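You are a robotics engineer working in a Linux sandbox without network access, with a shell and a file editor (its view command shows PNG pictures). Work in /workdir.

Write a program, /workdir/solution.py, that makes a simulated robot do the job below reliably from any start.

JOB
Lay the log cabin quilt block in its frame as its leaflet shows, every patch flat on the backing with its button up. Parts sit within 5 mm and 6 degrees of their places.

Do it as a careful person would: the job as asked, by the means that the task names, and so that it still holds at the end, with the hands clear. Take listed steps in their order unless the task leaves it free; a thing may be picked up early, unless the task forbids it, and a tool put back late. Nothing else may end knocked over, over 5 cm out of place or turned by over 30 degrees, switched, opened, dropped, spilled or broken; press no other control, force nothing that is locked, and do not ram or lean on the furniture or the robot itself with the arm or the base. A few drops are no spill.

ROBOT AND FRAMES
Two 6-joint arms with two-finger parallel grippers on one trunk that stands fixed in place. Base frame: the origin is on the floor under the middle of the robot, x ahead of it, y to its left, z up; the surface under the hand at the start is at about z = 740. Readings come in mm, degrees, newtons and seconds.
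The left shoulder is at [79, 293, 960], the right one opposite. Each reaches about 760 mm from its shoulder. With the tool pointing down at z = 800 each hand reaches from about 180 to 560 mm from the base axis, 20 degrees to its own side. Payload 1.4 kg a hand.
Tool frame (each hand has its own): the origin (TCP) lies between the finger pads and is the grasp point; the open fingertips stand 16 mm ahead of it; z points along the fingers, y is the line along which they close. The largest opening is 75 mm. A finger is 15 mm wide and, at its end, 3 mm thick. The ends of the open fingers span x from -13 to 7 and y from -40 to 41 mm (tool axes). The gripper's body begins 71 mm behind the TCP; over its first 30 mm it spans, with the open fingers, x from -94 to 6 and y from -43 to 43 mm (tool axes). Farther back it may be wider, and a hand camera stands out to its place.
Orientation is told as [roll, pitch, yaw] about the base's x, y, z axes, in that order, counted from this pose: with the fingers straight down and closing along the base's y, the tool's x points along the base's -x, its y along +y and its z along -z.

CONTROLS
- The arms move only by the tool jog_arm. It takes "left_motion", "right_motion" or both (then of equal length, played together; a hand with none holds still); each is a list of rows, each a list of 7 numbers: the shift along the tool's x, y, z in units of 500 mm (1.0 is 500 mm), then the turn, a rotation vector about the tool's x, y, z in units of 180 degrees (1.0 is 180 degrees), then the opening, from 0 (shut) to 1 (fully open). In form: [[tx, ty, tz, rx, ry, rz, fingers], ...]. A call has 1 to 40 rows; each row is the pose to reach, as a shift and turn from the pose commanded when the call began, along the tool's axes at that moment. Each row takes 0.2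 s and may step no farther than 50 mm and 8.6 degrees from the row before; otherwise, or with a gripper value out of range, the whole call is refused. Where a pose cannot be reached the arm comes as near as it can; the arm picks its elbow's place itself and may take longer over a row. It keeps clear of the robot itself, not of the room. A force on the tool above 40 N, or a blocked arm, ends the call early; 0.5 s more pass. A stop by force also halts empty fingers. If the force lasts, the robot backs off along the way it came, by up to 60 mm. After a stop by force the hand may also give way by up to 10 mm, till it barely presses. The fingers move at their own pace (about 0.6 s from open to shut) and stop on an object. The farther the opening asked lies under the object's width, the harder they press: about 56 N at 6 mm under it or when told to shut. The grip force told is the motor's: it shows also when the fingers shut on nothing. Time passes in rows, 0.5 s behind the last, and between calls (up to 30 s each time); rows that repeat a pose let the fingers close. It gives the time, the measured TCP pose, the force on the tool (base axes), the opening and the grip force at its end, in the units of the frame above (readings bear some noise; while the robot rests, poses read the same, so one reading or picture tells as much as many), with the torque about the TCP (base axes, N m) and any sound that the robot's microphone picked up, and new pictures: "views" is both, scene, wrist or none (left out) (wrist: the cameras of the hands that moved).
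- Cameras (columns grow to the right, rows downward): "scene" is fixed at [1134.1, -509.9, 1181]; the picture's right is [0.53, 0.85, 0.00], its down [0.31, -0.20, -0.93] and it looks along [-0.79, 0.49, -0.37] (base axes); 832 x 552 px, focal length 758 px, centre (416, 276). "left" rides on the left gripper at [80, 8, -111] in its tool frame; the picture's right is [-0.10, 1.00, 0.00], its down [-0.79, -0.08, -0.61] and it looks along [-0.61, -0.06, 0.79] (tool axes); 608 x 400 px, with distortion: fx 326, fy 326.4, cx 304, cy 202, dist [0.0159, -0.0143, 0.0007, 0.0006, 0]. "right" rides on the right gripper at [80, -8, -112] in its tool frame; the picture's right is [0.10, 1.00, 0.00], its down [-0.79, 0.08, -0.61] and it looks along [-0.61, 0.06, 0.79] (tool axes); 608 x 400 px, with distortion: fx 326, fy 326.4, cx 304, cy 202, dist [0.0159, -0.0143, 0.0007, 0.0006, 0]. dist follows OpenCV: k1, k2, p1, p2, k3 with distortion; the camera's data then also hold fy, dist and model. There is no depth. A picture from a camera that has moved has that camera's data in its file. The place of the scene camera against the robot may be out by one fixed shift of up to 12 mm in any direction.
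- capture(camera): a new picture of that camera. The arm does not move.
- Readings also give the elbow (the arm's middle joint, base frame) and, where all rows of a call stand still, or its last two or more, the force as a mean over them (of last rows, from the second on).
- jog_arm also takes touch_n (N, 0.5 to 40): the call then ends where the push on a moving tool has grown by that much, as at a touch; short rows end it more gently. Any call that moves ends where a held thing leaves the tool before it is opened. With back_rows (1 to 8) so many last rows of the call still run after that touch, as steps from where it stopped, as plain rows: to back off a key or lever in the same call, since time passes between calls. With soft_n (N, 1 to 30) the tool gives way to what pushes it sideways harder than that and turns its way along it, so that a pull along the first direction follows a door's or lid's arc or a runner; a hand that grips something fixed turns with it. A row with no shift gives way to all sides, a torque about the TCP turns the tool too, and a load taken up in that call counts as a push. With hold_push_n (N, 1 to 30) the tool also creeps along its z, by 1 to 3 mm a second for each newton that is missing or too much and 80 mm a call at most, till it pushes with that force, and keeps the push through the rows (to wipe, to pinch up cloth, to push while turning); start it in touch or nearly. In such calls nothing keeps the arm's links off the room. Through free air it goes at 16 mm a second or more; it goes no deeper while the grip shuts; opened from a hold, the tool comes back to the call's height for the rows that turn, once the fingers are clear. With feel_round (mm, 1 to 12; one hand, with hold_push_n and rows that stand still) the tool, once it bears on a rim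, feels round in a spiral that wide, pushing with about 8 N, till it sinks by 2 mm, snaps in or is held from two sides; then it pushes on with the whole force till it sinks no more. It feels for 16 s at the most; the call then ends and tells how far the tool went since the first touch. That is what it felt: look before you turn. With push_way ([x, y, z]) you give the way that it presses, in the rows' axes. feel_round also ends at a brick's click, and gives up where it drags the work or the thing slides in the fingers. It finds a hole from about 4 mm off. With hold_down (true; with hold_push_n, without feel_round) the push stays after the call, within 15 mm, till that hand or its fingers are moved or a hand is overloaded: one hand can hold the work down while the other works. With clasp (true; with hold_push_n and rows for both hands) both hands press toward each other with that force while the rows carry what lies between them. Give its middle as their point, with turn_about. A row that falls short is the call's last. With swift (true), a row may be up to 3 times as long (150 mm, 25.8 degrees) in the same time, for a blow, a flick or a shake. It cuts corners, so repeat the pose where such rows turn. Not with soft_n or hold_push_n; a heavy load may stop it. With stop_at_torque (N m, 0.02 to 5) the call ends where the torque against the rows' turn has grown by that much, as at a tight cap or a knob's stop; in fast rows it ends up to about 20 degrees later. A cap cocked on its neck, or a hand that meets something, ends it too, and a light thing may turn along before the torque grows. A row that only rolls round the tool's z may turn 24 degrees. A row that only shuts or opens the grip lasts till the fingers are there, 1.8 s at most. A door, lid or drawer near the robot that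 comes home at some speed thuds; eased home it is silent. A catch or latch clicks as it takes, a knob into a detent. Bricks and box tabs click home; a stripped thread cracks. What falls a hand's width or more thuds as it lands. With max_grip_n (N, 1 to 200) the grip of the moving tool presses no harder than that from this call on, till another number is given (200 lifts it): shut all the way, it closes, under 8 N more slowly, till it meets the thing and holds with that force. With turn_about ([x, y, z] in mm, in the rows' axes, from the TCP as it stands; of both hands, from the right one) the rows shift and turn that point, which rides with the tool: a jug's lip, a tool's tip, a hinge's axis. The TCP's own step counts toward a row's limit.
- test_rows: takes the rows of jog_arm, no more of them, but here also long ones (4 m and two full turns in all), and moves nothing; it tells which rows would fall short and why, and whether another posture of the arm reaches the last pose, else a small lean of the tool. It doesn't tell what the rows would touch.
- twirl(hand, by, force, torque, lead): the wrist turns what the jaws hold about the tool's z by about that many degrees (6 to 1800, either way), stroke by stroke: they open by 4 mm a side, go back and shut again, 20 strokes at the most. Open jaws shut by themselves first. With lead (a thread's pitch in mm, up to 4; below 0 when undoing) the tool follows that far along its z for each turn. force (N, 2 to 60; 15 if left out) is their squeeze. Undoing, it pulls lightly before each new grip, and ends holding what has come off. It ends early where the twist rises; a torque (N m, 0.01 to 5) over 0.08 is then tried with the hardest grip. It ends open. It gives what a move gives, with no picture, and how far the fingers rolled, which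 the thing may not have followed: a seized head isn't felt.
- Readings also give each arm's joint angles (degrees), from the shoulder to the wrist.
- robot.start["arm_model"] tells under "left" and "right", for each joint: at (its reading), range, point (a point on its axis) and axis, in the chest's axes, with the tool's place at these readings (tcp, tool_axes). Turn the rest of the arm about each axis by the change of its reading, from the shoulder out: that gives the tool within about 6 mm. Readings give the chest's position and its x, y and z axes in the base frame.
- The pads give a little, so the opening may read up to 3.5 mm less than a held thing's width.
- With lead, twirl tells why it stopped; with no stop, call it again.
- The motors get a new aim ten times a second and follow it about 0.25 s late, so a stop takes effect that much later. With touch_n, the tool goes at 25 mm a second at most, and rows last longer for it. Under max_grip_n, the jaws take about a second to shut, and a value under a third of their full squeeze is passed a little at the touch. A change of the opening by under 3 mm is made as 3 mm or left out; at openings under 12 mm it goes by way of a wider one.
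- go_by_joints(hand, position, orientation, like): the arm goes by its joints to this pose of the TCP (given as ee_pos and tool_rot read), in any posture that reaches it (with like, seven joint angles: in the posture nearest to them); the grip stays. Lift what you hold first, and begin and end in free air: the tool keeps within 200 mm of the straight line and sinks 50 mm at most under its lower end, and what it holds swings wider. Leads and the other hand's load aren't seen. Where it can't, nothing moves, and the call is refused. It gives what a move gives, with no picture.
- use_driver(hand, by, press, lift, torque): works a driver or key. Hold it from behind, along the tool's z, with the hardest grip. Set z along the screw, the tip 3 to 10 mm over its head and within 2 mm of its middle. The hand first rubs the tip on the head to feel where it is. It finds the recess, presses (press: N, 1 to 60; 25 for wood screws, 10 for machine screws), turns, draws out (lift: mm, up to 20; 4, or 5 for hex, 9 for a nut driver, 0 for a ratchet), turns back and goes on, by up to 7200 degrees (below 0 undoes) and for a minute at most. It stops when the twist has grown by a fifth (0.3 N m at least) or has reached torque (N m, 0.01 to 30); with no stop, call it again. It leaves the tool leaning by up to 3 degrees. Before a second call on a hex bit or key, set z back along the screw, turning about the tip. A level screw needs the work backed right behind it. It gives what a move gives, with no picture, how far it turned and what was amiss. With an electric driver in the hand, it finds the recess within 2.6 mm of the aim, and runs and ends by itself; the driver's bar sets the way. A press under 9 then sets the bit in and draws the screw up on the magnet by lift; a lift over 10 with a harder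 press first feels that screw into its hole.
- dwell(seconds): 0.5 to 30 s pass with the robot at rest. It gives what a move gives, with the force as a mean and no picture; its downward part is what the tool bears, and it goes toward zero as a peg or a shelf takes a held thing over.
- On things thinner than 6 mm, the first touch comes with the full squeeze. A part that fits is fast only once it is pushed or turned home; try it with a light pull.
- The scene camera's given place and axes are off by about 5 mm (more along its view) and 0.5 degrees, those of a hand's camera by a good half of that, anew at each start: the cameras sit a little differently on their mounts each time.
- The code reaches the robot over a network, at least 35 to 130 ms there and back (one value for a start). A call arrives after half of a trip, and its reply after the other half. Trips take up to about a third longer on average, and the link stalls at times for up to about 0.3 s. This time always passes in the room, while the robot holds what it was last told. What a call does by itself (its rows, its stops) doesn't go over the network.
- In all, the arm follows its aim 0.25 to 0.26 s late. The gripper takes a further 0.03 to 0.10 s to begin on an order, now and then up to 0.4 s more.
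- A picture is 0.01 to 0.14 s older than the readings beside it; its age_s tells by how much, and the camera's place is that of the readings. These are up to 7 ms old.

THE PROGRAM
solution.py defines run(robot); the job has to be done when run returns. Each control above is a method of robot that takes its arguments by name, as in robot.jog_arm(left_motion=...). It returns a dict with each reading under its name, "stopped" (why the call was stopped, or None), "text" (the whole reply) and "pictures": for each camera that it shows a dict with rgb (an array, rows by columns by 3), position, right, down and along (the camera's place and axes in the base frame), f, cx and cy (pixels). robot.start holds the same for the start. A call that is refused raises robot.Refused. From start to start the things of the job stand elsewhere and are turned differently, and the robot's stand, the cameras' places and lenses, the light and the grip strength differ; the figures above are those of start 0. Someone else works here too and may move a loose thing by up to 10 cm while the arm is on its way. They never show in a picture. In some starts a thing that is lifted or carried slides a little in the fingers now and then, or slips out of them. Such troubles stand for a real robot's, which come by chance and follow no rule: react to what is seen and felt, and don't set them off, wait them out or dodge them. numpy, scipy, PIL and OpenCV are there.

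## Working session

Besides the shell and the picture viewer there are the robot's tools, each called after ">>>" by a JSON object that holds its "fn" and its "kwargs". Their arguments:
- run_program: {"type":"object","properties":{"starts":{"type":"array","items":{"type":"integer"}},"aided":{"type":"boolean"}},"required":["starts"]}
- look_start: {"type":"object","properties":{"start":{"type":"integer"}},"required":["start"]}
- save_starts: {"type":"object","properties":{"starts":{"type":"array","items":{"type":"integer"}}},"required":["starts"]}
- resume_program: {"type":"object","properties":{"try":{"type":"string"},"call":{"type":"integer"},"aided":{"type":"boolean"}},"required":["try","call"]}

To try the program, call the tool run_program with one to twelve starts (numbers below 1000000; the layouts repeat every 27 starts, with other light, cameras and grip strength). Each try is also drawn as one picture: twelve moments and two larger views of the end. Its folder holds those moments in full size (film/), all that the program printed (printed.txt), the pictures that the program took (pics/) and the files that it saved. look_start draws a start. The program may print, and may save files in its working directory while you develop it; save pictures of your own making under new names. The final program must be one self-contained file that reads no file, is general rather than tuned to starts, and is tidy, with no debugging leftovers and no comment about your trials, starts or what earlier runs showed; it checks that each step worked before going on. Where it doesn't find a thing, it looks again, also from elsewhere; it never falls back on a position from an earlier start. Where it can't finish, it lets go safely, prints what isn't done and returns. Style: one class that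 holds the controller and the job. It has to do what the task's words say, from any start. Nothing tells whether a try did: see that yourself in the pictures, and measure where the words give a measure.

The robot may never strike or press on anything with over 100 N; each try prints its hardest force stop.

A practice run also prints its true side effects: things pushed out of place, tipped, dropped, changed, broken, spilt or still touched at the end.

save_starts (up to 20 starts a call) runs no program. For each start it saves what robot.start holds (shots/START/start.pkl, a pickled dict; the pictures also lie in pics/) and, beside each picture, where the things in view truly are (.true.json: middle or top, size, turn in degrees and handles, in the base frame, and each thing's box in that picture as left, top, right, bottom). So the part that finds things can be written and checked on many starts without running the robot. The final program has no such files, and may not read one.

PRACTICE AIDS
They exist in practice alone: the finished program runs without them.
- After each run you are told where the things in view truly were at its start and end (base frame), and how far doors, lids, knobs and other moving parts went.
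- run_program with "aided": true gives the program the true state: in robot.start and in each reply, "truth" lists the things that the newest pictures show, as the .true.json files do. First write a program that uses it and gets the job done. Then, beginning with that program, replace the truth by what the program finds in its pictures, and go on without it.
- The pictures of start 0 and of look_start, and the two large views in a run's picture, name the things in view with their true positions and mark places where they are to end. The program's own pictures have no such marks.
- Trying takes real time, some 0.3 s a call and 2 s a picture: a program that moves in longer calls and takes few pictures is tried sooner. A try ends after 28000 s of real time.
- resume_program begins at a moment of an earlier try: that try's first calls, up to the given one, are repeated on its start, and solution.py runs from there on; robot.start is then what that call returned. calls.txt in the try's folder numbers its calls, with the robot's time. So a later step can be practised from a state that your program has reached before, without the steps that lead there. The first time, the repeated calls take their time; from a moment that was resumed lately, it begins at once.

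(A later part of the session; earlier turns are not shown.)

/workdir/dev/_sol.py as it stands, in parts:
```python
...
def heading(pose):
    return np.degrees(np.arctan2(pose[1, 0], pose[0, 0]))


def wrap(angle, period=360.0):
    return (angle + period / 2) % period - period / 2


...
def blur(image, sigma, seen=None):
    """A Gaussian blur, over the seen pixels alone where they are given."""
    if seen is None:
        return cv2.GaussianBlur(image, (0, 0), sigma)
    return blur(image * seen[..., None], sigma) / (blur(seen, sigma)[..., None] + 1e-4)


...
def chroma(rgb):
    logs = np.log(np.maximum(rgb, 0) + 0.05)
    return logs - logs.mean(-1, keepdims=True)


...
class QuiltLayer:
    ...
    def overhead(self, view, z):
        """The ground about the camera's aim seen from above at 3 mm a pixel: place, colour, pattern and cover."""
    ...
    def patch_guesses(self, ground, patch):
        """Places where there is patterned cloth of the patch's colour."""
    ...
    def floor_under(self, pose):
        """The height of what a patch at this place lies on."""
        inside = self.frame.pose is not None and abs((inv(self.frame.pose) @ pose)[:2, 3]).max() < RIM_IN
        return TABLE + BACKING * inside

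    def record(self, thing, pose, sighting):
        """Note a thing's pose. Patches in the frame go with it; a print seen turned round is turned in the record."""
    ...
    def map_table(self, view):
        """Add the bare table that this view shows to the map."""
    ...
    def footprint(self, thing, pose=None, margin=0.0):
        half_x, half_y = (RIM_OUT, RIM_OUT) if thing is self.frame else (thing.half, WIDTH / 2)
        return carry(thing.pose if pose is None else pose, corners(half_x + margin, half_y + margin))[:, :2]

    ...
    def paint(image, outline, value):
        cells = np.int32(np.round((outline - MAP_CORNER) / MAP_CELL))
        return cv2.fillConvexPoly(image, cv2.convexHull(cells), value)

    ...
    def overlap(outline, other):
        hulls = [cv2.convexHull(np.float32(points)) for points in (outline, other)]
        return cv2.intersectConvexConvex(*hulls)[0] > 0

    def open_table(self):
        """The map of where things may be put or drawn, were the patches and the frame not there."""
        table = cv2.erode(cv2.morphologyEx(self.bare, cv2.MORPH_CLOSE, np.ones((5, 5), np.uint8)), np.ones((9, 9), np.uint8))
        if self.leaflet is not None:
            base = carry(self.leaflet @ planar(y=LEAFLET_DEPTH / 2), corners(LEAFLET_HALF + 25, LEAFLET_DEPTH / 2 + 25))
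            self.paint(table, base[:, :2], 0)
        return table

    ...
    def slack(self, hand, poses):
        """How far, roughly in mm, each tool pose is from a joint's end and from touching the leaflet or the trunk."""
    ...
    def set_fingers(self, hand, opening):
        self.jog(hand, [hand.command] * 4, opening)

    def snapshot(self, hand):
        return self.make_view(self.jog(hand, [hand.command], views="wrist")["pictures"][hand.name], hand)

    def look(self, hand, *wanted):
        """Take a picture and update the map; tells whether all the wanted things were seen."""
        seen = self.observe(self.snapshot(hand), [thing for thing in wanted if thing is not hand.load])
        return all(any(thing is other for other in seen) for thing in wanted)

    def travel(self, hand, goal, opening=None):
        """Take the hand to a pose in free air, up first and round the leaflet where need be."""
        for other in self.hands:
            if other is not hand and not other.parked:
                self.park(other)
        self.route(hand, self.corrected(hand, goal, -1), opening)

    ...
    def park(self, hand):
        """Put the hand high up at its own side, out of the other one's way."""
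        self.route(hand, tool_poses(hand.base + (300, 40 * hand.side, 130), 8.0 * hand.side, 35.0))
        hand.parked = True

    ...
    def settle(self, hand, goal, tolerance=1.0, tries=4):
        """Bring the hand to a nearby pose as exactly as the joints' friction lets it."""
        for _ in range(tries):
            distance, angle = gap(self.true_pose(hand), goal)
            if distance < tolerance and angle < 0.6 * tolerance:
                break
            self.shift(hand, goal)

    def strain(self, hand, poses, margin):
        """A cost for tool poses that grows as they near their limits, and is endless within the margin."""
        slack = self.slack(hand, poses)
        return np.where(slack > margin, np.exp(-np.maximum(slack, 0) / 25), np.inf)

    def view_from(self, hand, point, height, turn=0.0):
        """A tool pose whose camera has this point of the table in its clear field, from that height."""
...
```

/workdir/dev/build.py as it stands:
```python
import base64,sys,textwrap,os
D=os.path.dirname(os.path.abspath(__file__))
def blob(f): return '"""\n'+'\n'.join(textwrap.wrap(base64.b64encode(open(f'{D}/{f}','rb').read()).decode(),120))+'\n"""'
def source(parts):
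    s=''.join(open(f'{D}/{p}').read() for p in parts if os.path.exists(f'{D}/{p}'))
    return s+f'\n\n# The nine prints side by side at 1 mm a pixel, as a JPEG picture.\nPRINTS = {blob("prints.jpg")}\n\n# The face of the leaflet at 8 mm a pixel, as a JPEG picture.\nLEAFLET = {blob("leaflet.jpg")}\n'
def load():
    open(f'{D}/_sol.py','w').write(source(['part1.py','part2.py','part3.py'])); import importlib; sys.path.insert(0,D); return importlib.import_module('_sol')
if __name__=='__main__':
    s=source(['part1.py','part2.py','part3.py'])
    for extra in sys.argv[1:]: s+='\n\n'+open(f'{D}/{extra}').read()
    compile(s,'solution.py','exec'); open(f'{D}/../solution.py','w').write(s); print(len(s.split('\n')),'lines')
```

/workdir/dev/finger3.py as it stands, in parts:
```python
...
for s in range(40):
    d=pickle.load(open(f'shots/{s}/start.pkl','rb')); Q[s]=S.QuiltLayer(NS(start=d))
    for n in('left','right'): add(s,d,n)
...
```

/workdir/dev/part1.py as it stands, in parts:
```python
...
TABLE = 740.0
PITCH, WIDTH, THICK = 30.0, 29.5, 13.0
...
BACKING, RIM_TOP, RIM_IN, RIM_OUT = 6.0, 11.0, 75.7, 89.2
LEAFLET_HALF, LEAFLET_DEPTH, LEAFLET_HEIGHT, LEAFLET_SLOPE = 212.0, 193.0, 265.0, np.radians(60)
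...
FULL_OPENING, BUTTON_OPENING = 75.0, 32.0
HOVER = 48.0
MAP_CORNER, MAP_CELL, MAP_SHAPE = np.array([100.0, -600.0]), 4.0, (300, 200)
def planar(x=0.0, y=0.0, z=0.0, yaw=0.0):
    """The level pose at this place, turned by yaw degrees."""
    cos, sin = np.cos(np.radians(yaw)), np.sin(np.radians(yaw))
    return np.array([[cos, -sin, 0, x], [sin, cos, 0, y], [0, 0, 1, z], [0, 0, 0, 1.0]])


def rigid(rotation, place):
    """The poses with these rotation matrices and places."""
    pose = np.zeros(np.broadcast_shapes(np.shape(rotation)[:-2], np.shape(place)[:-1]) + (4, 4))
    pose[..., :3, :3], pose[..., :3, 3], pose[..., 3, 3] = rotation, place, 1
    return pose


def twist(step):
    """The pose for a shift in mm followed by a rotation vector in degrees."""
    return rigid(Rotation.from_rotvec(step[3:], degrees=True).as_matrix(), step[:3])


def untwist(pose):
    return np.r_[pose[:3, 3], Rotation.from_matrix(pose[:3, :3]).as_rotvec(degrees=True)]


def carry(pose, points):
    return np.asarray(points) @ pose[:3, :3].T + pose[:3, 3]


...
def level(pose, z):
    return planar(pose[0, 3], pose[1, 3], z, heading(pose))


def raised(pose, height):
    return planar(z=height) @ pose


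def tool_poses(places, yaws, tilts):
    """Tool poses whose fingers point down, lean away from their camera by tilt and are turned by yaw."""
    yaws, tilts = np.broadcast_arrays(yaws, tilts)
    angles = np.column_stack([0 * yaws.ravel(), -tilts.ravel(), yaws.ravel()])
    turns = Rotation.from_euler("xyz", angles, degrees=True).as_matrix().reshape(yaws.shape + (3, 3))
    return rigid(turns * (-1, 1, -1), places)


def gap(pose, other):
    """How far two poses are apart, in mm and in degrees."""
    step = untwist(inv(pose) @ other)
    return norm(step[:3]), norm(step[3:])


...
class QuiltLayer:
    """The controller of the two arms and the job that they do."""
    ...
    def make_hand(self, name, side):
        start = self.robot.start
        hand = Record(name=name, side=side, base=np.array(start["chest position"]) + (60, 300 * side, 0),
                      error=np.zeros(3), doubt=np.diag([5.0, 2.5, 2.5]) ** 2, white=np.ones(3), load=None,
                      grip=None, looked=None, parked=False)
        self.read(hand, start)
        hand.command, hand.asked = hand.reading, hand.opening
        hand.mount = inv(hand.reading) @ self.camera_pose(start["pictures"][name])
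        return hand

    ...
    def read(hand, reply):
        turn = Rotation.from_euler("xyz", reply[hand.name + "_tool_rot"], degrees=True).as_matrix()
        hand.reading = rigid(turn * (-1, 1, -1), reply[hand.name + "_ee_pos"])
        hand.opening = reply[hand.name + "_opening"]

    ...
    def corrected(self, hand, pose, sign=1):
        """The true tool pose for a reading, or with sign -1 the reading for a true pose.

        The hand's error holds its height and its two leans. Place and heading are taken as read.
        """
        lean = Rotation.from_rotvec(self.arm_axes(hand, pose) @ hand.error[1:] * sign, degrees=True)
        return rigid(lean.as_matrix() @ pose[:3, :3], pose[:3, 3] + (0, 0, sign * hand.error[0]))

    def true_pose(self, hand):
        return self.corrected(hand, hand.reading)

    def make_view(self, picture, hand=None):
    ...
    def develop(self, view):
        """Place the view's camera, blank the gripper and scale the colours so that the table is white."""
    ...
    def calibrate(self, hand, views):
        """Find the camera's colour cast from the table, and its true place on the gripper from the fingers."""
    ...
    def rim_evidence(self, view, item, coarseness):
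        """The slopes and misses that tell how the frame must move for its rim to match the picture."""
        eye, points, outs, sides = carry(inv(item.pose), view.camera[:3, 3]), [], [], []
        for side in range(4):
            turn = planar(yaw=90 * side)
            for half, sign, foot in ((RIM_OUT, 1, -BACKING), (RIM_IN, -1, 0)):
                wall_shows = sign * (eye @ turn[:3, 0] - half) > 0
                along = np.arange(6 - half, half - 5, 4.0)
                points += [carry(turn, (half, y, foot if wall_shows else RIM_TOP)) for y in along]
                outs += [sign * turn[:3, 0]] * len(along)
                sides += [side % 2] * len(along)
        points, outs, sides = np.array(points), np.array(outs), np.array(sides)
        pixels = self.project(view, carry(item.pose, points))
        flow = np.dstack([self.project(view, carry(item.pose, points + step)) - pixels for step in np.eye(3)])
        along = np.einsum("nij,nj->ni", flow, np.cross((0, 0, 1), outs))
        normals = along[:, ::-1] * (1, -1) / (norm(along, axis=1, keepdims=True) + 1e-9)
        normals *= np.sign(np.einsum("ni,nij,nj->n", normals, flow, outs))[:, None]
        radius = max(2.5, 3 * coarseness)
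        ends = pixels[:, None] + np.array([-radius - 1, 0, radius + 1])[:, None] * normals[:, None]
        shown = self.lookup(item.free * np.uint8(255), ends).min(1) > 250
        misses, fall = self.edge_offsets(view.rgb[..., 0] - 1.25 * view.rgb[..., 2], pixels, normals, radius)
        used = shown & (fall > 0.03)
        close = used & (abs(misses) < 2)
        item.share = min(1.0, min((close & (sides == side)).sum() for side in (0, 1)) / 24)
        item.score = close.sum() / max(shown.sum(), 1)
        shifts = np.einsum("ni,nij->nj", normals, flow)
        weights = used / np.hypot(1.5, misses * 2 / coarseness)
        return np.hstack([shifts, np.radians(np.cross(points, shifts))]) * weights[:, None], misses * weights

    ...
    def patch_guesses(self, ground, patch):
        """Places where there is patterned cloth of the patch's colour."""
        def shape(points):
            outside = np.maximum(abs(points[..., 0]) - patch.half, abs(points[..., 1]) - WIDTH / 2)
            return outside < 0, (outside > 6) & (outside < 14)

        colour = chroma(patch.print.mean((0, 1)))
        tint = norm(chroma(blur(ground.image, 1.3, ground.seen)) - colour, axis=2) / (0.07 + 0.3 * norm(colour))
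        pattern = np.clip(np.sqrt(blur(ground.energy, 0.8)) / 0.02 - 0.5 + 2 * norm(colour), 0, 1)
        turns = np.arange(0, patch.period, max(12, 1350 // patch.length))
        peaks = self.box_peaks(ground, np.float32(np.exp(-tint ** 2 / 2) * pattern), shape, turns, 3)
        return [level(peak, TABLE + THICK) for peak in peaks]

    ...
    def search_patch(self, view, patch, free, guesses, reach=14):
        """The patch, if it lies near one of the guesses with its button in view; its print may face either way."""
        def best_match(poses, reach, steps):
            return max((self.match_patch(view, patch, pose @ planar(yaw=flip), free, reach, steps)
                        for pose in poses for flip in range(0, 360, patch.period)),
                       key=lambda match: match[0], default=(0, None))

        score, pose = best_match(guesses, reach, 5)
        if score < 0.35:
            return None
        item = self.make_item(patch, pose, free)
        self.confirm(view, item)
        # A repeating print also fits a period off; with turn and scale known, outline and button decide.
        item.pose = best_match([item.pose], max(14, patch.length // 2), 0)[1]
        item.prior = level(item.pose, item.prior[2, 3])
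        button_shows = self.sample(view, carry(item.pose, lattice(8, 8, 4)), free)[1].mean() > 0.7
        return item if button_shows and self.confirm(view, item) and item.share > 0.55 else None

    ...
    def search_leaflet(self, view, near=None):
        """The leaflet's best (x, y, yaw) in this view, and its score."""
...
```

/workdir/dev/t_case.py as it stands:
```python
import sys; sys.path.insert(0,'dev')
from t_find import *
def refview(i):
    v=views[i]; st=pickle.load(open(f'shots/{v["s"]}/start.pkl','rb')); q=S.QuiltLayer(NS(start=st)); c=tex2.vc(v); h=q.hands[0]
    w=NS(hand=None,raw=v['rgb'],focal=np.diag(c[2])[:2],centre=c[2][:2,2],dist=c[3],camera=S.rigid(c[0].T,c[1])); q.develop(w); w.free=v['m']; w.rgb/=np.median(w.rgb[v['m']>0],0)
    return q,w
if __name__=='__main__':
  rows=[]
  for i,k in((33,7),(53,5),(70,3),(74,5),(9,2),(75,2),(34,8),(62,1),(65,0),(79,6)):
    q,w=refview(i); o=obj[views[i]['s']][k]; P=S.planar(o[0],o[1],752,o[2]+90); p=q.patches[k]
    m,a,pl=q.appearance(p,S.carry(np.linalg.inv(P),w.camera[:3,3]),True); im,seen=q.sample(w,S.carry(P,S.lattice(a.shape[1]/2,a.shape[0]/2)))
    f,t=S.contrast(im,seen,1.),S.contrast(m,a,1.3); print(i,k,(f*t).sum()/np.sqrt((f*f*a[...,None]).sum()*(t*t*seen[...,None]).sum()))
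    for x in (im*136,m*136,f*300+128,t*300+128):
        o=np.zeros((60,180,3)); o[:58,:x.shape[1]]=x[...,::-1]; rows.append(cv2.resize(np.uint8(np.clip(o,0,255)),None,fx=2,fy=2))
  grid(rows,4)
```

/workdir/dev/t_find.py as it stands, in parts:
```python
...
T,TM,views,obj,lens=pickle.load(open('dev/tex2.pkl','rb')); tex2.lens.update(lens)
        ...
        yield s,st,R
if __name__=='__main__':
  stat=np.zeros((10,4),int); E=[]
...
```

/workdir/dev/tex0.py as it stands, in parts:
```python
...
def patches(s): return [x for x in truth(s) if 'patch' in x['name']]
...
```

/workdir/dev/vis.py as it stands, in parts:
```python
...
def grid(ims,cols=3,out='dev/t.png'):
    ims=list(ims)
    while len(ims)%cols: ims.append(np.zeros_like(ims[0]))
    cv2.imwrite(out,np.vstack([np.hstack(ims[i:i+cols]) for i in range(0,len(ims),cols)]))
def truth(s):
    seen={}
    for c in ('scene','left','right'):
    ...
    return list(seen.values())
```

```bash
cd /workdir; cat > dev/t_w.py <<'E'
import sys; sys.path.insert(0,'dev')
from t_case import *
ims=[]
for i,k in((9,2),(10,2),(29,2),(86,2),(22,4),(32,5)):
    q,w=refview(i); o=obj[views[i]['s']][k]; p=q.patches[k]; g=q.overhead(w,746.5)
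    G=q.patch_guesses(g,p); print(i,[(np.round(x[:2,3]-o[:2]),round(S.wrap(S.heading(x)-o[2]-90,180))) for x in G])
    colour=S.chroma(p.print.mean((0,1))); tint=np.linalg.norm(S.chroma(S.blur(g.image,1.3,g.seen))-colour,axis=2)/(.07+.3*np.linalg.norm(colour)); pat=np.clip(np.sqrt(S.blur(g.energy,.8))/.02-.5+2*np.linalg.norm(colour),0,1)
    for x in (g.image[...,::-1]*136,np.exp(-tint**2/2)[...,None].repeat(3,2)*255,pat[...,None].repeat(3,2)*255): ims.append(cv2.resize(np.uint8(np.clip(x*g.seen[...,None],0,255)),(300,300)))
grid(ims,6)
E
python dev/t_w.py
```

```text
9 [(array([6., 3.]), 10), (array([  54., -123.]), 54), (array([129.,   9.]), -12)]
10 [(array([12., -4.]), -34), (array([84., 71.]), -34), (array([-9., 26.]), 80)]
29 [(array([-13.,   6.]), 72), (array([23.,  3.]), -64), (array([77.,  6.]), -64)]
86 [(array([ 45., 305.]), -15), (array([-21.,  -4.]), -59), (array([ -6., 311.]), -11)]
22 [(array([-1.,  4.]), -10), (array([  2., -47.]), 80), (array([-25., -23.]), 5)]
32 [(array([-1., -2.]), 14), (array([ 68., 253.]), 89), (array([107., 253.]), 89)]
```

View /workdir/dev/t.png

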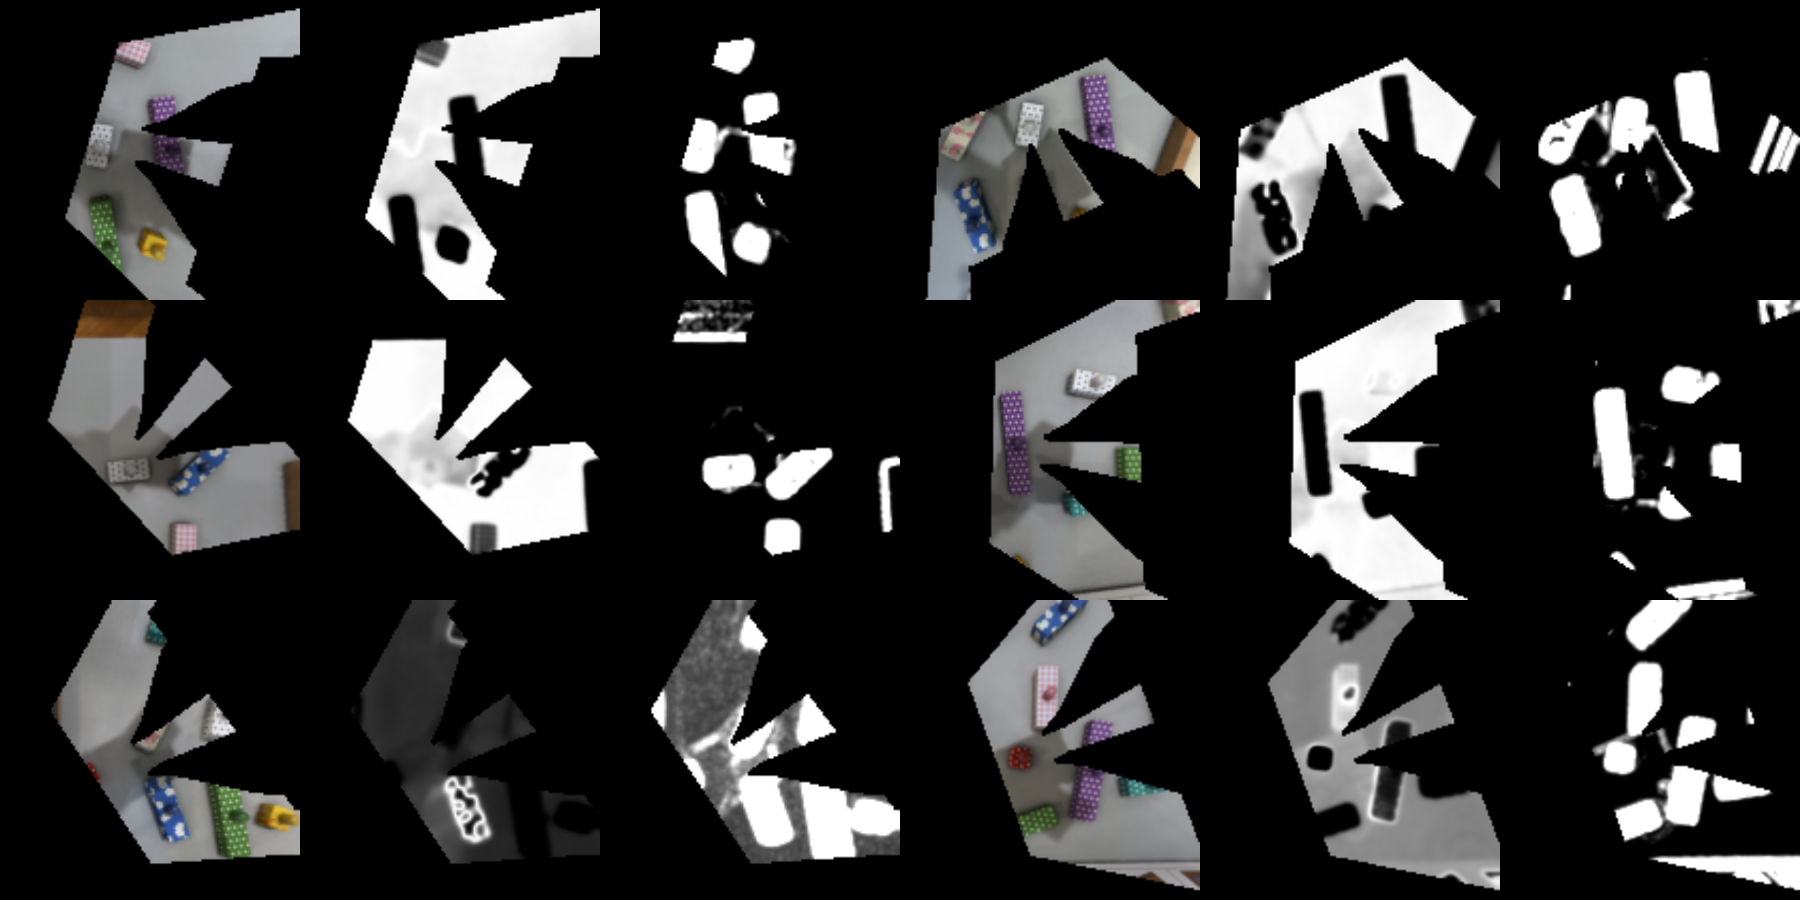

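```bash
cd /workdir; python - <<'E'
s=open('dev/part1.py').read()
def rep(a,b):
    global s
    assert s.count(a)==1,a
    s=s.replace(a,b)
a=s.index('        colour = chroma(patch.print.mean'); b=s.index('        turns = np.arange(0, patch.period')
s=s[:a]+'''        shades = chroma(blur(patch.print[2:-2, 2:-2], 4)).reshape(-1, 3)
        colour = shades.mean(0)
        scatter = 1.5 * np.cov(shades.T) + np.eye(3) * (0.07 + 0.2 * norm(colour)) ** 2
        off = chroma(blur(ground.image, 1.3, ground.seen)) - colour
        tint = np.exp(-(off @ inv(scatter) * off).sum(2) / 2)
        pattern = np.clip(np.sqrt(blur(ground.energy, 0.6)) / 0.035 - 0.35 + 2.5 * norm(colour), 0, 1)
'''+s[b:]
rep('np.float32(np.exp(-tint ** 2 / 2) * pattern), shape','np.float32(tint * pattern), shape')
rep('score, pose = best_match(guesses, reach, 5)','score, pose = best_match(guesses, reach, 6)')
open('dev/part1.py','w').write(s)
E
cat > dev/part3.py <<'E'

    # ---- Looking for things

    def survey(self):
        """Find the leaflet, calibrate both hands and map the table, the frame and the patches."""
        start = self.robot.start
        first = [self.make_view(start["pictures"][hand.name], hand) for hand in self.hands]
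        found = [self.search_leaflet(view) for view in [self.make_view(start["pictures"]["scene"])] + first]
        spot, score = max(found, key=lambda result: result[1])
        if score > 0.33:
            self.leaflet = planar(spot[0], spot[1], TABLE, spot[2])
        for hand in self.hands:
            self.jog(hand, self.line(hand, hand.command, raised(hand.command, 5)))
        rounds = ([(640, -110), (480, -200), (250, -200), (250, -20), (400, -20)],
                  [(240, 230), (400, 140), (580, 70)])
        for hand, points, view in zip(self.hands, rounds, first):
            views = []
            for point in points:
                pose = self.view_from(hand, point, 270)
                if pose is not None:
                    self.travel(hand, pose, FULL_OPENING)
                    views.append(self.snapshot(hand))
            self.calibrate(hand, [view] + views)
            for view in views:
                self.observe(view, [thing for thing in self.things() if thing.pose is None])
            for view in views:
                self.map_table(self.develop(view))
        for thing in self.things():
            if thing.pose is None:
                self.find(thing)
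            self.paint(self.bare, self.footprint(thing, margin=22), 1)

    def things(self):
        return [self.frame] + self.patches

    def find(self, thing, hand=None):
        """Look for a thing where it was, then round about, then all over the table."""
        sweep = [(x, y) for x in (230, 370, 510, 650) for y in (-260, -90, 80, 250)]
        if thing.pose is None:
            spots = [(point, 230, turn) for turn in (40, -40) for point in sweep]
        else:
            place = thing.pose[:2, 3]
            spots = [(place, 270, 0), (place, 230, 60), (place, 230, -60)]
            spots += [(point, 230, 0) for point in sorted(sweep, key=lambda point: norm(point - place))]
        for point, height, turn in spots:
            for hand in sorted(self.hands, key=lambda hand: norm(hand.base[:2] - point) + 150 * hand.parked):
                pose = self.view_from(hand, point, height, turn)
                if pose is not None:
                    self.travel(hand, pose, FULL_OPENING)
                    if self.look(hand, thing):
                        return
                    break
        raise LookupError(f"the {thing.name} is nowhere to be seen")

    # ---- Planning

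    @staticmethod
    def grips(point, yaws, tilts):
        """Tool poses, in a thing's axes, whose fingertips hold an upright at this point and end level with it."""
        yaws, tilts = (grid.ravel() for grid in np.meshgrid(yaws, tilts))
        poses, lean = tool_poses(np.zeros(3), yaws, tilts), np.radians(tilts)
        pads = np.column_stack([np.clip(tilts / 10, -4, 4), 0 * lean - 1, 0 * lean + 11])
        poses[:, :3, 3] = point - np.einsum("nij,nj->ni", poses[:, :3, :3], pads)
        poses[:, 2, 3] = point[2] + 16 * np.cos(lean) + 7 * abs(np.sin(lean))
        return poses, yaws, tilts

    def reach_cost(self, hand, poses, margin):
        return self.strain(hand, poses, margin) + self.strain(hand, raised(poses, HOVER), margin)

    def button_grips(self, hand, patch, margin):
        """The ways for the hand to take the patch by its button: tool poses in its axes, their tilts and costs."""
        grips, yaws, tilts = self.grips(np.array([0, 0, 1.5]), np.arange(0, 360, 10), np.arange(-30, 46, 5))
        costs = self.reach_cost(hand, patch.pose @ grips, margin) + (tilts / 22) ** 2
        costs += 0.3 * np.cos(np.radians(yaws)) ** 2 * (patch.length > 60)
        usable = np.isfinite(costs)
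        return grips[usable], tilts[usable], costs[usable]

    def plan_lay(self, patch, margin):
        """The best (hand, grip, cell) to carry the patch straight into its cell, if there is any."""
        best = (np.inf, None)
        for hand in self.hands:
            grips, tilts, costs = self.button_grips(hand, patch, margin)
            grips, costs = grips[abs(tilts) <= 30], costs[abs(tilts) <= 30] + 0.4 * hand.parked
            for flip in range(0, 360, patch.period) if len(grips) else ():
                cell = patch.cell @ planar(yaw=flip)
                poses = [self.frame.pose @ pose @ grips for pose in self.way_in(patch, cell)]
                total = costs + self.reach_cost(hand, poses[0], margin) + self.strain(hand, poses[-1], margin)
                if total.min() < best[0]:
                    best = (total.min(), (hand, grips[total.argmin()], cell))
        return best[1]

    def plan_aside(self, patch, place, keep_clear):
        """A (hand, grip, pose) that puts the patch on free table, from where it can be laid in a frame at place."""
        free = self.paint(self.open_table(), keep_clear, 0)
        for other in self.things():
            if other is not patch:
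                self.paint(free, self.footprint(other, margin=6), 0)
        layers, options = self.layers(place), []
        for yaw in range(0, patch.period, 30):
            outline = self.footprint(patch, planar(yaw=yaw), 12) / MAP_CELL
            kernel = cv2.fillConvexPoly(np.zeros((51, 51), np.uint8), np.int32(np.round(outline + 25)), 1)
            cells = np.argwhere(cv2.erode(free, kernel, borderValue=0)[::4, ::4])[:, ::-1] * 4
            for point in MAP_CORNER + cells * MAP_CELL:
                reach = min(abs(norm(point - hand.base[:2]) - 380) for hand in layers)
                options.append((norm(point - patch.pose[:2, 3]) / 300 + (reach / 110) ** 4, *point, yaw))
        choices = {hand.name: self.button_grips(hand, patch, 6) for hand in self.hands}
        best, tried = (np.inf, None), 0
        for cost, x, y, yaw in sorted(options):
            if cost > best[0] or (tried > 60 and best[1]):
                break
            for hand in self.hands:
                grips, _, costs = choices[hand.name]
                if not len(grips) or norm((x, y) - hand.base[:2]) > 660 or x < 240:
                    continue
                tried += 1
                for flip in range(0, 360, patch.period):
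                    pose = planar(x, y, TABLE + THICK, yaw + flip)
                    total = cost + costs + 0.4 * hand.parked + self.reach_cost(hand, pose @ grips, 15)
                    if total.min() < best[0]:
                        best = (total.min(), (hand, grips[total.argmin()], pose))
        if not best[1]:
            raise RuntimeError(f"there is no way to move the {patch.name} patch aside")
        return best[1]

    def layers(self, place, spare=0.0):
        """The hands that can lay every patch in a frame at this pose."""
        if place[0, 3] < 330 - spare:
            return []
        if self.leaflet is not None:
            x, y = (inv(self.leaflet) @ place)[:2, 3]
            if np.hypot(max(abs(x) - LEAFLET_HALF, 0), max(-y, y - LEAFLET_DEPTH, 0)) < 160 - spare:
                return []
        return [hand for hand in self.hands if 300 - spare < norm(place[:2, 3] - hand.base[:2]) < 468 + spare]

    def plan_draw(self, place, margin):
        """The best (hand, grip) to draw the frame by its rim to this pose, if there is any."""
        middle, best = (RIM_IN + RIM_OUT) / 2, (np.inf, None)
        holds = [(planar(yaw=turn) @ planar(along, side * middle), tilt)
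                 for turn in range(0, 360, 90) for side in (-1, 1) for along in (-58, -30, 0) for tilt in range(0, 51, 5)]
        grips = np.array([hold @ self.grips(np.array([0, 0, 3.0]), [0], [tilt])[0][0] for hold, tilt in holds])
        tilts = np.array([tilt for _, tilt in holds])
        for hand in self.hands:
            costs = self.reach_cost(hand, self.frame.pose @ grips, margin) + (tilts / 28) ** 4 + 0.4 * hand.parked
            costs = costs + self.reach_cost(hand, place @ grips, 15)
            for index in np.argsort(costs)[:8]:
                way = self.line(hand, self.frame.pose @ grips[index], place @ grips[index])
                if costs[index] < best[0] and self.slack(hand, way).min() > 0:
                    best = (costs[index], (hand, grips[index]))
        return best[1]

    def corridor(self, place, margin):
        return np.vstack([self.footprint(self.frame, pose, margin) for pose in (self.frame.pose, place)])

    def in_the_way(self, place, margin):
        """The loose patches that the frame would meet on its way to this pose."""
        shift = place[:2, 3] - self.frame.pose[:2, 3]
        ahead = self.corridor(place, margin) + margin * shift / (norm(shift) + 1e-9)
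        return [patch for patch in self.patches if patch.in_frame is None and self.overlap(self.footprint(patch), ahead)]

    def plan_place(self):
        """Where to draw the frame so that it can be filled and few patches have to be moved first."""
        frame, options = self.frame.pose, []
        table = self.paint(self.open_table(), self.footprint(self.frame, margin=12), 1)
        handy = {(hand.name, patch.name): (abs(self.button_grips(hand, patch, 15)[1]) <= 25).any()
                 for hand in self.hands for patch in self.patches}
        for x, y, turn in np.mgrid[330:600:15, -330:331:15, -30:31:15].reshape(3, -1).T:
            place = planar(x, y, frame[2, 3], heading(frame) + turn)
            layers = self.layers(place)
            if not layers or (self.paint(0 * table, self.corridor(place, 0), 1) > table).any():
                continue
            blocking = [patch.name for patch in self.in_the_way(place, 12)]
            moves = sum(patch.name in blocking or not any(handy[hand.name, patch.name] for hand in layers)
                        for patch in self.patches if patch.in_frame is None)
            reach = min(norm(place[:2, 3] - hand.base[:2]) for hand in layers)
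            options.append((moves + reach / 70 + gap(frame, place)[0] / 250 + abs(turn) / 40, x, y, turn))
        for margin in (8, -10):
            for _, x, y, turn in sorted(options)[:150]:
                place = planar(x, y, frame[2, 3], heading(frame) + turn)
                if self.plan_draw(place, margin):
                    return place
        raise RuntimeError("there is no way to draw the frame within reach")

    # ---- Handling

    def expect(self, hand, thing):
        """Look at a thing that ought to be under the hand; if it is not, find it and give up this step."""
        if not self.look(hand, thing):
            self.lost = thing
            raise RuntimeError(f"the {thing.name} was not where expected")

    def take_hold(self, hand, thing, grip, opening, heights):
        """Come down on a thing, guided by the camera, and shut the fingers on it."""
        self.travel(hand, raised(thing.pose @ grip, HOVER), opening)
        self.expect(hand, thing)
        for height in heights:
            for _ in range(3):
                goal = raised(thing.pose @ grip, height)
                if self.slack(hand, self.corrected(hand, goal, -1)) < -1:
                    raise RuntimeError(f"the {thing.name} is out of this grip's reach")
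                rise = self.true_pose(hand)[2, 3] - goal[2, 3]
                if norm((self.true_pose(hand) - goal)[:2, 3]) > 4 and rise > 8:
                    self.shift(hand, raised(goal, rise), 16)
                self.settle(hand, goal, 1.5, 3)
                seen = self.look(hand, thing)
                if not seen or gap(self.true_pose(hand), raised(thing.pose @ grip, height))[0] < 2.5 + height / 5:
                    break
        self.set_fingers(hand, 0.0)
        if not 8 < hand.opening < 19:
            raise RuntimeError(f"the fingers missed the {thing.name}")

    def pick(self, hand, patch, grip):
        self.take_hold(hand, patch, grip, BUTTON_OPENING, (18, 0))
        hand.load, hand.grip = patch, inv(self.true_pose(hand)) @ patch.pose
        hand.grip[1, 3] += -1 - carry(hand.grip, (0, 0, 5))[1]
        patch.in_frame = None
        self.jog(hand, self.line(hand, hand.command, raised(hand.command, HOVER), 10))
        self.check_load(hand)

    def check_load(self, hand, *wanted):
        """Look at the carried patch and at the wanted things; raises if the patch is gone from the fingers."""
        seen = self.look(hand, hand.load, *wanted) or self.look(hand, hand.load, *wanted)
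        if hand.opening < 8:
            raise RuntimeError(f"the {hand.load.name} patch slipped from the fingers")
        return seen

    def let_go(self, hand, opening=26.0):
        """Open the fingers with the hand at ease, and rise."""
        patch, hand.load = hand.load, None
        if patch:
            pose = self.true_pose(hand) @ hand.grip
            self.record(patch, level(pose, self.floor_under(pose) + THICK), hand.looked)
        self.set_fingers(hand, opening)
        hand.command = rigid(hand.command[:3, :3], np.r_[hand.reading[:2, 3], hand.command[2, 3]])
        self.jog(hand, self.line(hand, hand.command, raised(hand.command, HOVER), 10))

    def set_aside(self, patch, place, keep_clear):
        hand, grip, pose = self.plan_aside(patch, place, keep_clear)
        self.pick(hand, patch, grip)
        self.travel(hand, raised(pose, HOVER) @ inv(hand.grip))
        self.check_load(hand)
        self.settle(hand, raised(pose, 6) @ inv(hand.grip), 2.5, 2)
        self.shift(hand, raised(pose, -3) @ inv(hand.grip), 4)
        self.let_go(hand)
        self.expect(hand, patch)

    def bring_frame(self):
        """Clear a way for the frame and draw it within reach."""
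        place = self.plan_place()
        for _ in self.patches:
            blocking = self.in_the_way(place, 10)
            if not blocking:
                break
            nearest = min(blocking, key=lambda patch: patch.pose[0, 3])
            self.set_aside(nearest, place, self.corridor(place, 22))
        plan = self.plan_draw(place, 8) or self.plan_draw(place, -10)
        if not plan:
            raise RuntimeError("the frame's rim is out of reach")
        hand, grip = plan
        before = self.frame.pose
        self.take_hold(hand, self.frame, grip, 44.0, (22, 0))
        if gap(before, self.frame.pose)[0] > 35 and self.in_the_way(place, 0):
            raise RuntimeError("the frame is no longer where its way was cleared")
        goal = self.corrected(hand, place @ inv(self.frame.pose) @ self.true_pose(hand), -1)
        self.record(self.frame, place, None)
        self.jog(hand, self.line(hand, hand.command, goal, 12))
        self.settle(hand, self.corrected(hand, goal), 6, 2)
        self.let_go(hand, 44.0)
        self.find(self.frame)
        for patch in self.patches:
            self.paint(self.bare, self.footprint(patch, margin=10), 1)

    def way_in(self, patch, cell):
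        """The poses, in the frame's axes, through which a patch goes into its cell.

        It comes down a little outside and slides in against those laid before. One that goes next to the rim dips its
        inner edge first, so that it pushes them together while its outer edge glides off the rim.
        """
        column, row = cell[:2, 3] / PITCH
        inward = -np.round([column * (abs(column) > abs(row)), row * (abs(row) >= abs(column)), 0])
        inward = inward / max(norm(inward), 1)
        if max(abs(column), abs(row)) < 2:
            outside = planar(*inward * -5) @ cell
            return [raised(outside, THICK + 5), raised(outside, 2), raised(cell, 2), cell]
        dipped = rigid(twist(np.r_[0, 0, 0, np.cross((0, 0, 1), inward) * 8])[:3, :3] @ cell[:3, :3], cell[:3, 3])
        return [raised(planar(*inward * out) @ dipped, height)
                for out, height in ((-2, THICK + 6), (-2, RIM_TOP - 5), (7, RIM_TOP - 5))] + [planar(*inward * 2) @ cell]

    def load_in_frame(self, hand):
        return inv(self.frame.pose) @ self.true_pose(hand) @ hand.grip

    def lay(self, hand, patch, grip, cell):
        self.pick(hand, patch, grip)
        way = self.way_in(patch, cell)

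        def tool(pose):
            return self.frame.pose @ pose @ inv(hand.grip)

        self.travel(hand, tool(raised(way[0], HOVER - THICK - 8)))
        if not self.check_load(hand, self.frame):
            raise RuntimeError("the frame was not where expected")
        self.settle(hand, tool(raised(way[0], 16)), 2.5, 2)
        for attempt in range(3):
            for _ in range(4):
                self.settle(hand, tool(way[0]), 0.7)
                self.check_load(hand, self.frame)
                distance, angle = gap(self.load_in_frame(hand), way[0])
                if distance < 1.2 and angle < 1.2:
                    break
            if abs(cell[:2, 3]).max() < 1.5 * PITCH:
                self.settle(hand, tool(way[1]), 1.2, 2)
                self.settle(hand, tool(way[2]), 0.7, 3)
                self.shift(hand, tool(raised(way[3], -3)), 3)
            else:
                here = hand.reading
                bias, turn = hand.command[:3, 3] - here[:3, 3], hand.command[:3, :3] @ here[:3, :3].T
                for pose in way[1:-1] + [raised(way[-1], -4)]:
                    goal = self.corrected(hand, tool(pose), -1)
                    self.jog(hand, self.line(hand, hand.command, rigid(turn @ goal[:3, :3], goal[:3, 3] + bias), 2.5))
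                    self.probe(hand)
            self.check_load(hand, self.frame)
            off = untwist(inv(cell) @ self.load_in_frame(hand))
            if off[2] < 3.5:
                break
            self.jog(hand, self.line(hand, hand.command, raised(hand.command, 18), 6))
        self.let_go(hand)
        self.look(hand, self.frame, patch)

    def probe(self, hand):
        pass

    # ---- The job

    def misplacement(self, patch):
        """How far the patch is from its cell, in mm and degrees."""
        if patch.in_frame is None:
            return np.inf, np.inf
        off = inv(patch.cell) @ patch.in_frame
        return norm(off[:2, 3]), abs(wrap(heading(off), patch.period))

    def is_laid(self, patch):
        distance, angle = self.misplacement(patch)
        return distance < 6 and angle < 8

    def step(self):
        """Do the next thing that the block needs; tells whether it is finished."""
        if self.lost:
            self.find(self.lost)
            self.lost = None
        waiting = [patch for patch in self.patches if not self.is_laid(patch)]
        if not waiting:
            return True
        if not self.layers(self.frame.pose, 25):
            self.bring_frame()
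            return False
        patch = waiting[0]
        plan = self.plan_lay(patch, 10) or self.plan_lay(patch, 3)
        if plan:
            self.lay(plan[0], patch, *plan[1:])
        else:
            self.set_aside(patch, self.frame.pose, self.footprint(self.frame, margin=10))
        return False

    def recover(self):
        """After a step that failed: put down what a hand holds, and rise."""
        for hand in self.hands:
            if hand.load:
                self.lost = hand.load
                if hand.opening > 8:
                    pose = self.true_pose(hand) @ hand.grip
                    self.shift(hand, level(pose, self.floor_under(pose) + THICK - 2) @ inv(hand.grip))
            if hand.load or hand.reading[2, 3] < TABLE + THICK + 40:
                self.let_go(hand, 32.0)

    def do_job(self):
        self.lost = None
        self.survey()
        for _ in range(24):
            try:
                if self.step():
                    break
            except RuntimeError as trouble:
                print(f"Trying again: {trouble}.")
                self.recover()
        for hand in self.hands:
            self.park(hand)


def run(robot):
    QuiltLayer(robot).do_job()
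E
cat > dev/debug.py <<'E'
import pickle, time, traceback, inspect
np.set_printoptions(precision=1, suppress=True, linewidth=200)


class Tap:
    def __init__(s, robot):
        s.r, s.start, s.Refused, s.log, s.clock = robot, robot.start, robot.Refused, [], 0

    def __getattr__(s, name):
        def call(**kw):
            reply = getattr(s.r, name)(**kw)
            s.clock = reply.get("clock", s.clock)
            keep = {k: v for k, v in reply.items() if k != "text" or reply.get("stopped") or "out of reach" in v}
            keep["pictures"] = {c: {**p, "rgb": cv2.imencode(".png", p["rgb"])[1]} for c, p in reply.get("pictures", {}).items()}
            s.log.append((name, kw, keep))
            return reply
        return call


class Debug(QuiltLayer):
    out = []

    def say(s, *a):
        s.out.append(f"{len(s.robot.log)} " + " ".join(str(x) for x in a))

    def observe(s, view, wanted=()):
        t = time.time(); seen = super().observe(view, wanted); h = view.hand; tool = view.camera @ inv(h.mount)
        line = f"look {h.name[0]} {tool[:3, 3].round().astype(int)} e{h.error} op{view.opening} " + ",".join(x.name[:2] for x in seen)
        if h.load:
            rel = untwist(inv(h.load.cell) @ inv(s.frame.pose) @ tool @ h.grip @ planar(yaw=h.load.period * round((heading(s.frame.pose @ h.load.cell) - heading(tool @ h.grip)) / h.load.period)))
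            line += f" held{h.grip[:3, 3]} cell{rel if norm(rel[:2]) < 40 else ''}"
        for w in wanted if len(wanted) < 3 else ():
            if w.pose is not None and not h.load:
                line += f" {w.name}@{(inv(tool) @ w.pose)[:3, 3]}" if w is not s.frame else f" frame{w.pose[:2, 3]} {heading(w.pose):.1f}"
        s.say(line, f"{time.time() - t:.1f}s")
        return seen

    def block(s):
        s.say("block", " ".join(f"{p.name[:2]}{np.r_[(p.in_frame - p.cell)[:2, 3], wrap(heading(p.in_frame) - heading(p.cell), p.period)]}" for p in s.patches if p.in_frame is not None))

    def lay(s, hand, patch, *a):
        s.say("LAY", patch.name, hand.name, f"tilt {np.degrees(np.arccos(-a[0][2, 2])):.0f} yaw {heading(a[0]):.0f}")
        super().lay(hand, patch, *a); s.block()

    def set_aside(s, patch, *a):
        s.say("ASIDE", patch.name); super().set_aside(patch, *a)

    def plan_place(s):
        p = super().plan_place(); s.say("PLACE", p[:2, 3], heading(p)); return p

    def survey(s):
        super().survey(); s.say("MAP", [(t.name[:2], *t.pose[:2, 3].round().astype(int).tolist(), round(heading(t.pose))) for t in s.things()])

    def recover(s):
        s.say("RECOVER", traceback.format_exc().strip().split("\n")[-1]); super().recover()

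    def probe(s, hand):
        s.look(hand, s.frame)


def run(robot):
    tap = Tap(robot); q = Debug(tap); t = time.time()
    try:
        q.do_job()
    except Exception:
        q.say(traceback.format_exc()); print(traceback.format_exc()[-600:])
    finally:
        open("trace.txt", "w").write("\n".join(q.out) + "\n")
        pickle.dump((robot.start, tap.log), open("log.pkl", "wb"))
        print(len(tap.log), "calls", round(time.time() - t), "s")
E
cat > dev/t_plan.py <<'E'
import sys,time; sys.path.insert(0,'dev')
import build; S=build.load()
from vis import *
from types import SimpleNamespace as NS
np.set_printoptions(precision=0,suppress=True,linewidth=200)
def world(s):
    d=pickle.load(open(f'shots/{s}/start.pkl','rb')); t=truth(s); rob=NS(start=d); q=S.QuiltLayer(rob)
    for p,x in zip(q.patches,[x for x in t if 'patch' in x['name']]): p.pose=S.planar(*x['centre'][:2],753,x['yaw']+90)
    f=[x for x in t if 'frame' in x['name']][0]; q.frame.pose=S.planar(*f['centre'][:2],746,f['yaw'])
    sp,sc=q.search_leaflet(q.make_view(d['pictures']['scene'])); q.leaflet=S.planar(sp[0],sp[1],740,sp[2])
    q.paint(q.bare,np.array([(165,-345),(800,-345),(800,450),(165,450)]),1)
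    def jog(hand,poses,opening=None,**k):
        hand.command=hand.reading=poses[-1]; q.rows+=len(poses)
    q.jog=jog; q.rows=0
    return q
if __name__=='__main__':
  for s in map(int,sys.argv[1:]) if sys.argv[1:] else range(27):
    if s==3: continue
    t0=time.time(); q=world(s); out=[]
    def go(h,a,b):
        q.travel(h,S.raised(a,S.HOVER)); q.travel(h,S.raised(b,S.HOVER))
    def aside(p,place,keep):
        h,g,pose=q.plan_aside(p,place,keep); go(h,p.pose@g,pose@g); p.pose=pose; out.append(f'[{p.name[:2]}{h.name[0]}{np.degrees(np.arccos(-g[2,2])):.0f}]')
    try:
        for h,pts in zip(q.hands,([(640,-110),(480,-200),(250,-200),(250,-20),(400,-20)],[(240,230),(400,140),(580,70)])):
            for pt in pts:
                v=q.view_from(h,pt,270)
                if v is None: out.append(f'noview{pt}')
                else: q.travel(h,v)
        if not q.layers(q.frame.pose,25):
            place=q.plan_place(); out.append(str(place[:2,3]))
            for _ in range(9):
                b=q.in_the_way(place,10)
                if not b: break
                aside(min(b,key=lambda p:p.pose[0,3]),place,q.corridor(place,22))
            h,g=q.plan_draw(place,8) or q.plan_draw(place,-10); go(h,q.frame.pose@g,place@g); out.append(f'F{h.name[0]}{np.degrees(np.arccos(-g[2,2])):.0f}'); q.frame.pose=place
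        for p in q.patches:
            for _ in range(3):
                pl=q.plan_lay(p,10) or q.plan_lay(p,3)
                if pl: break
                aside(p,q.frame.pose,q.footprint(q.frame,margin=10))
            h,g,c=pl; go(h,p.pose@g,q.frame.pose@c@g); p.pose=q.frame.pose@c; p.in_frame=c; out.append(f'{h.name[0]}{np.degrees(np.arccos(-g[2,2])):.0f}')
    except Exception as e: out.append(repr(e))
    print(s,*out,q.rows,f'{time.time()-t0:.0f}s',flush=True)
E
(timeout 560 python dev/t_find.py 2>&1 | cut -c1-200 | grep -v mount | tail -32 > dev/find.txt) & timeout 560 python dev/t_plan.py; wait; head -22 dev/find.txt
```

```text
0 [ 480. -195.] [pir0] [pur10] Fl25 r10 r30 r5 r0 r5 r0 r10 r10 r0 684 2s
1 [ 420. -225.] [pir5] [pur35] [crr0] Fl25 rnan r0 r0 r0 r0 r5 r0 r5 r30 702 2s
2 [ 510. -210.] [rer0] [pir0] Fr30 r0 r5 RuntimeError('there is no free way for the left hand') 362 2s
4 [ 390. -180.] [grr0] [crl0] [rel15] [pul15] RuntimeError('there is no way to move the pink patch aside') 316 3s
5 [465.  75.] [crl0] [pul25] Fl30 l5 l0 l15 l5 l5 l15 l15 r25 r20 579 2s
6 [330. -75.] [whr0] [crr5] [yer0] [grl10] [pur35] [rer5] Fl30 l5 r0 r0 r5 r0 r5 r0 l5 r0 915 3s
7 [ 435. -150.] [whr0] [pul20] [crr5] [rer20] Fr30 r0 r0 r0 r0 r5 r0 r0 r20 r10 763 2s
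8 [345. -60.] [crr0] [pur20] Fl20 r10 l0 r0 r0 r10 r5 r5 r0 r5 650 2s
9 [330. -75.] [crl0] [pur0] [grr15] Fl40 l0 lnan l15 l10 RuntimeError('there is no free way for the left hand') 467 3s
10 [330.  75.] [tel0] [crr0] [whr5] [pur25] Fl15 l0 r0 r5 l5 l5 r20 r0 l0 r5 837 3s
11 [ 465. -210.] [ter0] Fr45 RuntimeError('there is no way to move the red patch aside') 215 1s
12 [ 450. -225.] [pir5] [whr0] Fr20 r0 r0 r0 r5 r20 r0 r5 [grl45] r0 r30 756 2s
13 [ 450. -210.] [yer0] [pur20] [rer0] [whr30] Fr30 r0 r0 r5 r25 r0 r0 r25 r0 r5 710 2s
14 [ 390. -210.] [pir0] [yer0] [ter5] [grr5] [rer5] [pur30] Fr40 r5 r0 r0 r5 r0 r0 r25 r5 r5 882 2s
15 [ 420. -225.] [pul30] [pir5] Fr15 r30 r25 r30 r0 r10 r5 r5 r5 [pul30] r0 724 2s
16 [ 450. -225.] [pir0] [ter30] Fr25 [rel5] r0 r5 r0 r0 r0 r0 r5 r20 r0 738 2s
17 [ 360. -225.] [whr0] [pir5] [blr0] Fr40 r0 r0 r0 l30 r0 r0 r0 r20 r30 757 2s
18 [405. -15.] [crl0] [blr30] [yer5] Fl30 r5 r0 r0 l15 r15 r0 r0 l5 l15 766 2s
19 [ 480. -210.] [crr5] [pur10] Fl30 r0 r20 r5 r10 r30 r10 r0 r25 r0 652 2s
20 [ 480. -225.] [crr5] [pir5] Fr30 r0 r0 r0 r15 r15 r5 r0 r15 r5 625 2s
21 [ 510. -180.] [whr0] [pur20] Fr30 [rel30] r0 r25 r0 r5 r0 r15 r0 r20 r5 739 2s
22 [405. -15.] [crl0] [grl0] [whr0] [pur30] Fl25 r0 r0 r5 r5 r25 l0 r0 r10 r5 794 3s
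23 r0 r5 l20 l25 l30 r5 l25 l20 l30 561 1s
24 [ 435. -225.] [crr5] [blr0] [pul10] [pir5] [rer30] Fr30 r0 r5 r0 r0 r0 r5 r5 r0 r25 771 2s
25 [ 510. -225.] [blr0] [rer0] [whr10] Fr25 r0 r0 r0 r5 r15 r5 r5 r30 r25 726 2s
26 [ 405. -210.] [blr0] [pur30] [pir0] Fr35 r0 r5 r0 r0 r0 r0 r0 r10 r30 697 2s
6 3.5 [1.5 0.  3. ]  miss:white(0.8,192)
7 3.0 [1.3 0.  3. ]  miss:white(0.8,192)
8 3.2 [1.2 0.2 3.2]  miss:white(1.0,184)
12 2.7 [-1.6  0.4  3.6]  BAD:frame [ 0.4 -3.5 -0.4] 0.93 1.00
14 2.8 [-2.4  0.4  3.7]  BAD:frame [ 1.  -4.1 -0.1] 0.84 1.00
19 2.9 [1.4 2.  2.4]  miss:pink(0.7,350) miss:green(0.8,188)
20 3.6 [1.3 2.  2.5]  BAD:pink [ 5.1 -3.7 -1.5] 0.87 0.62
24 3.1 [ 2.8 -2.4 -1.7]  BAD:green [-3.4  2.4 -0.4] 0.91 0.79
25 3.2 [ 2.6 -2.8 -1.8]  miss:yellow(0.9,249)
36 2.7 [ 3.6 -2.2 -2.1]  BAD:frame [1.  2.9 0.1] 0.83 1.00
56 2.6 [5.7 0.8 0.9]  BAD:white [-1.7 -2.6  0.7] 0.71 0.65
62 2.6 [4.  2.3 1.5]  BAD:yellow [-3.4  0.4 -1.1] 0.78 1.00
64 2.4 [2.8 1.7 1.5]  miss:green(0.7,222)
68 3.3 [4.4 1.  1.2]  miss:pink(0.6,230)
81 2.9 [ 5.2 -1.1 -3.1]  BAD:frame [-2.5 -2.2  0.3] 0.97 1.00
86 3.2 [2.3 1.6 1.1]  miss:white(0.9,250)
88 3.2 [3.7 0.8 0.6]  miss:white(1.0,279) miss:green(0.8,211)
91 2.4 [3.1 0.9 0.7]  miss:white(0.9,260) miss:blue(0.8,212)
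[[14 12 27 16 25 23 13 19 25  3]
 [ 0  1  6  0  1  2  0  3  1  0]
 [ 0  2  1  0  0  1  0  1  0  4]
 [ 0  0  0  0  0  0  0  0  0  0]]/workdir/dev/t_plan.py:42: RuntimeWarning: invalid value encountered in arccos
  h,g,c=pl; go(h,p.pose@g,q.frame.pose@c@g); p.pose=q.frame.pose@c; p.in_frame=c; out.append(f'{h.name[0]}{np.degrees(np.arccos(-g[2,2])):.0f}')
```

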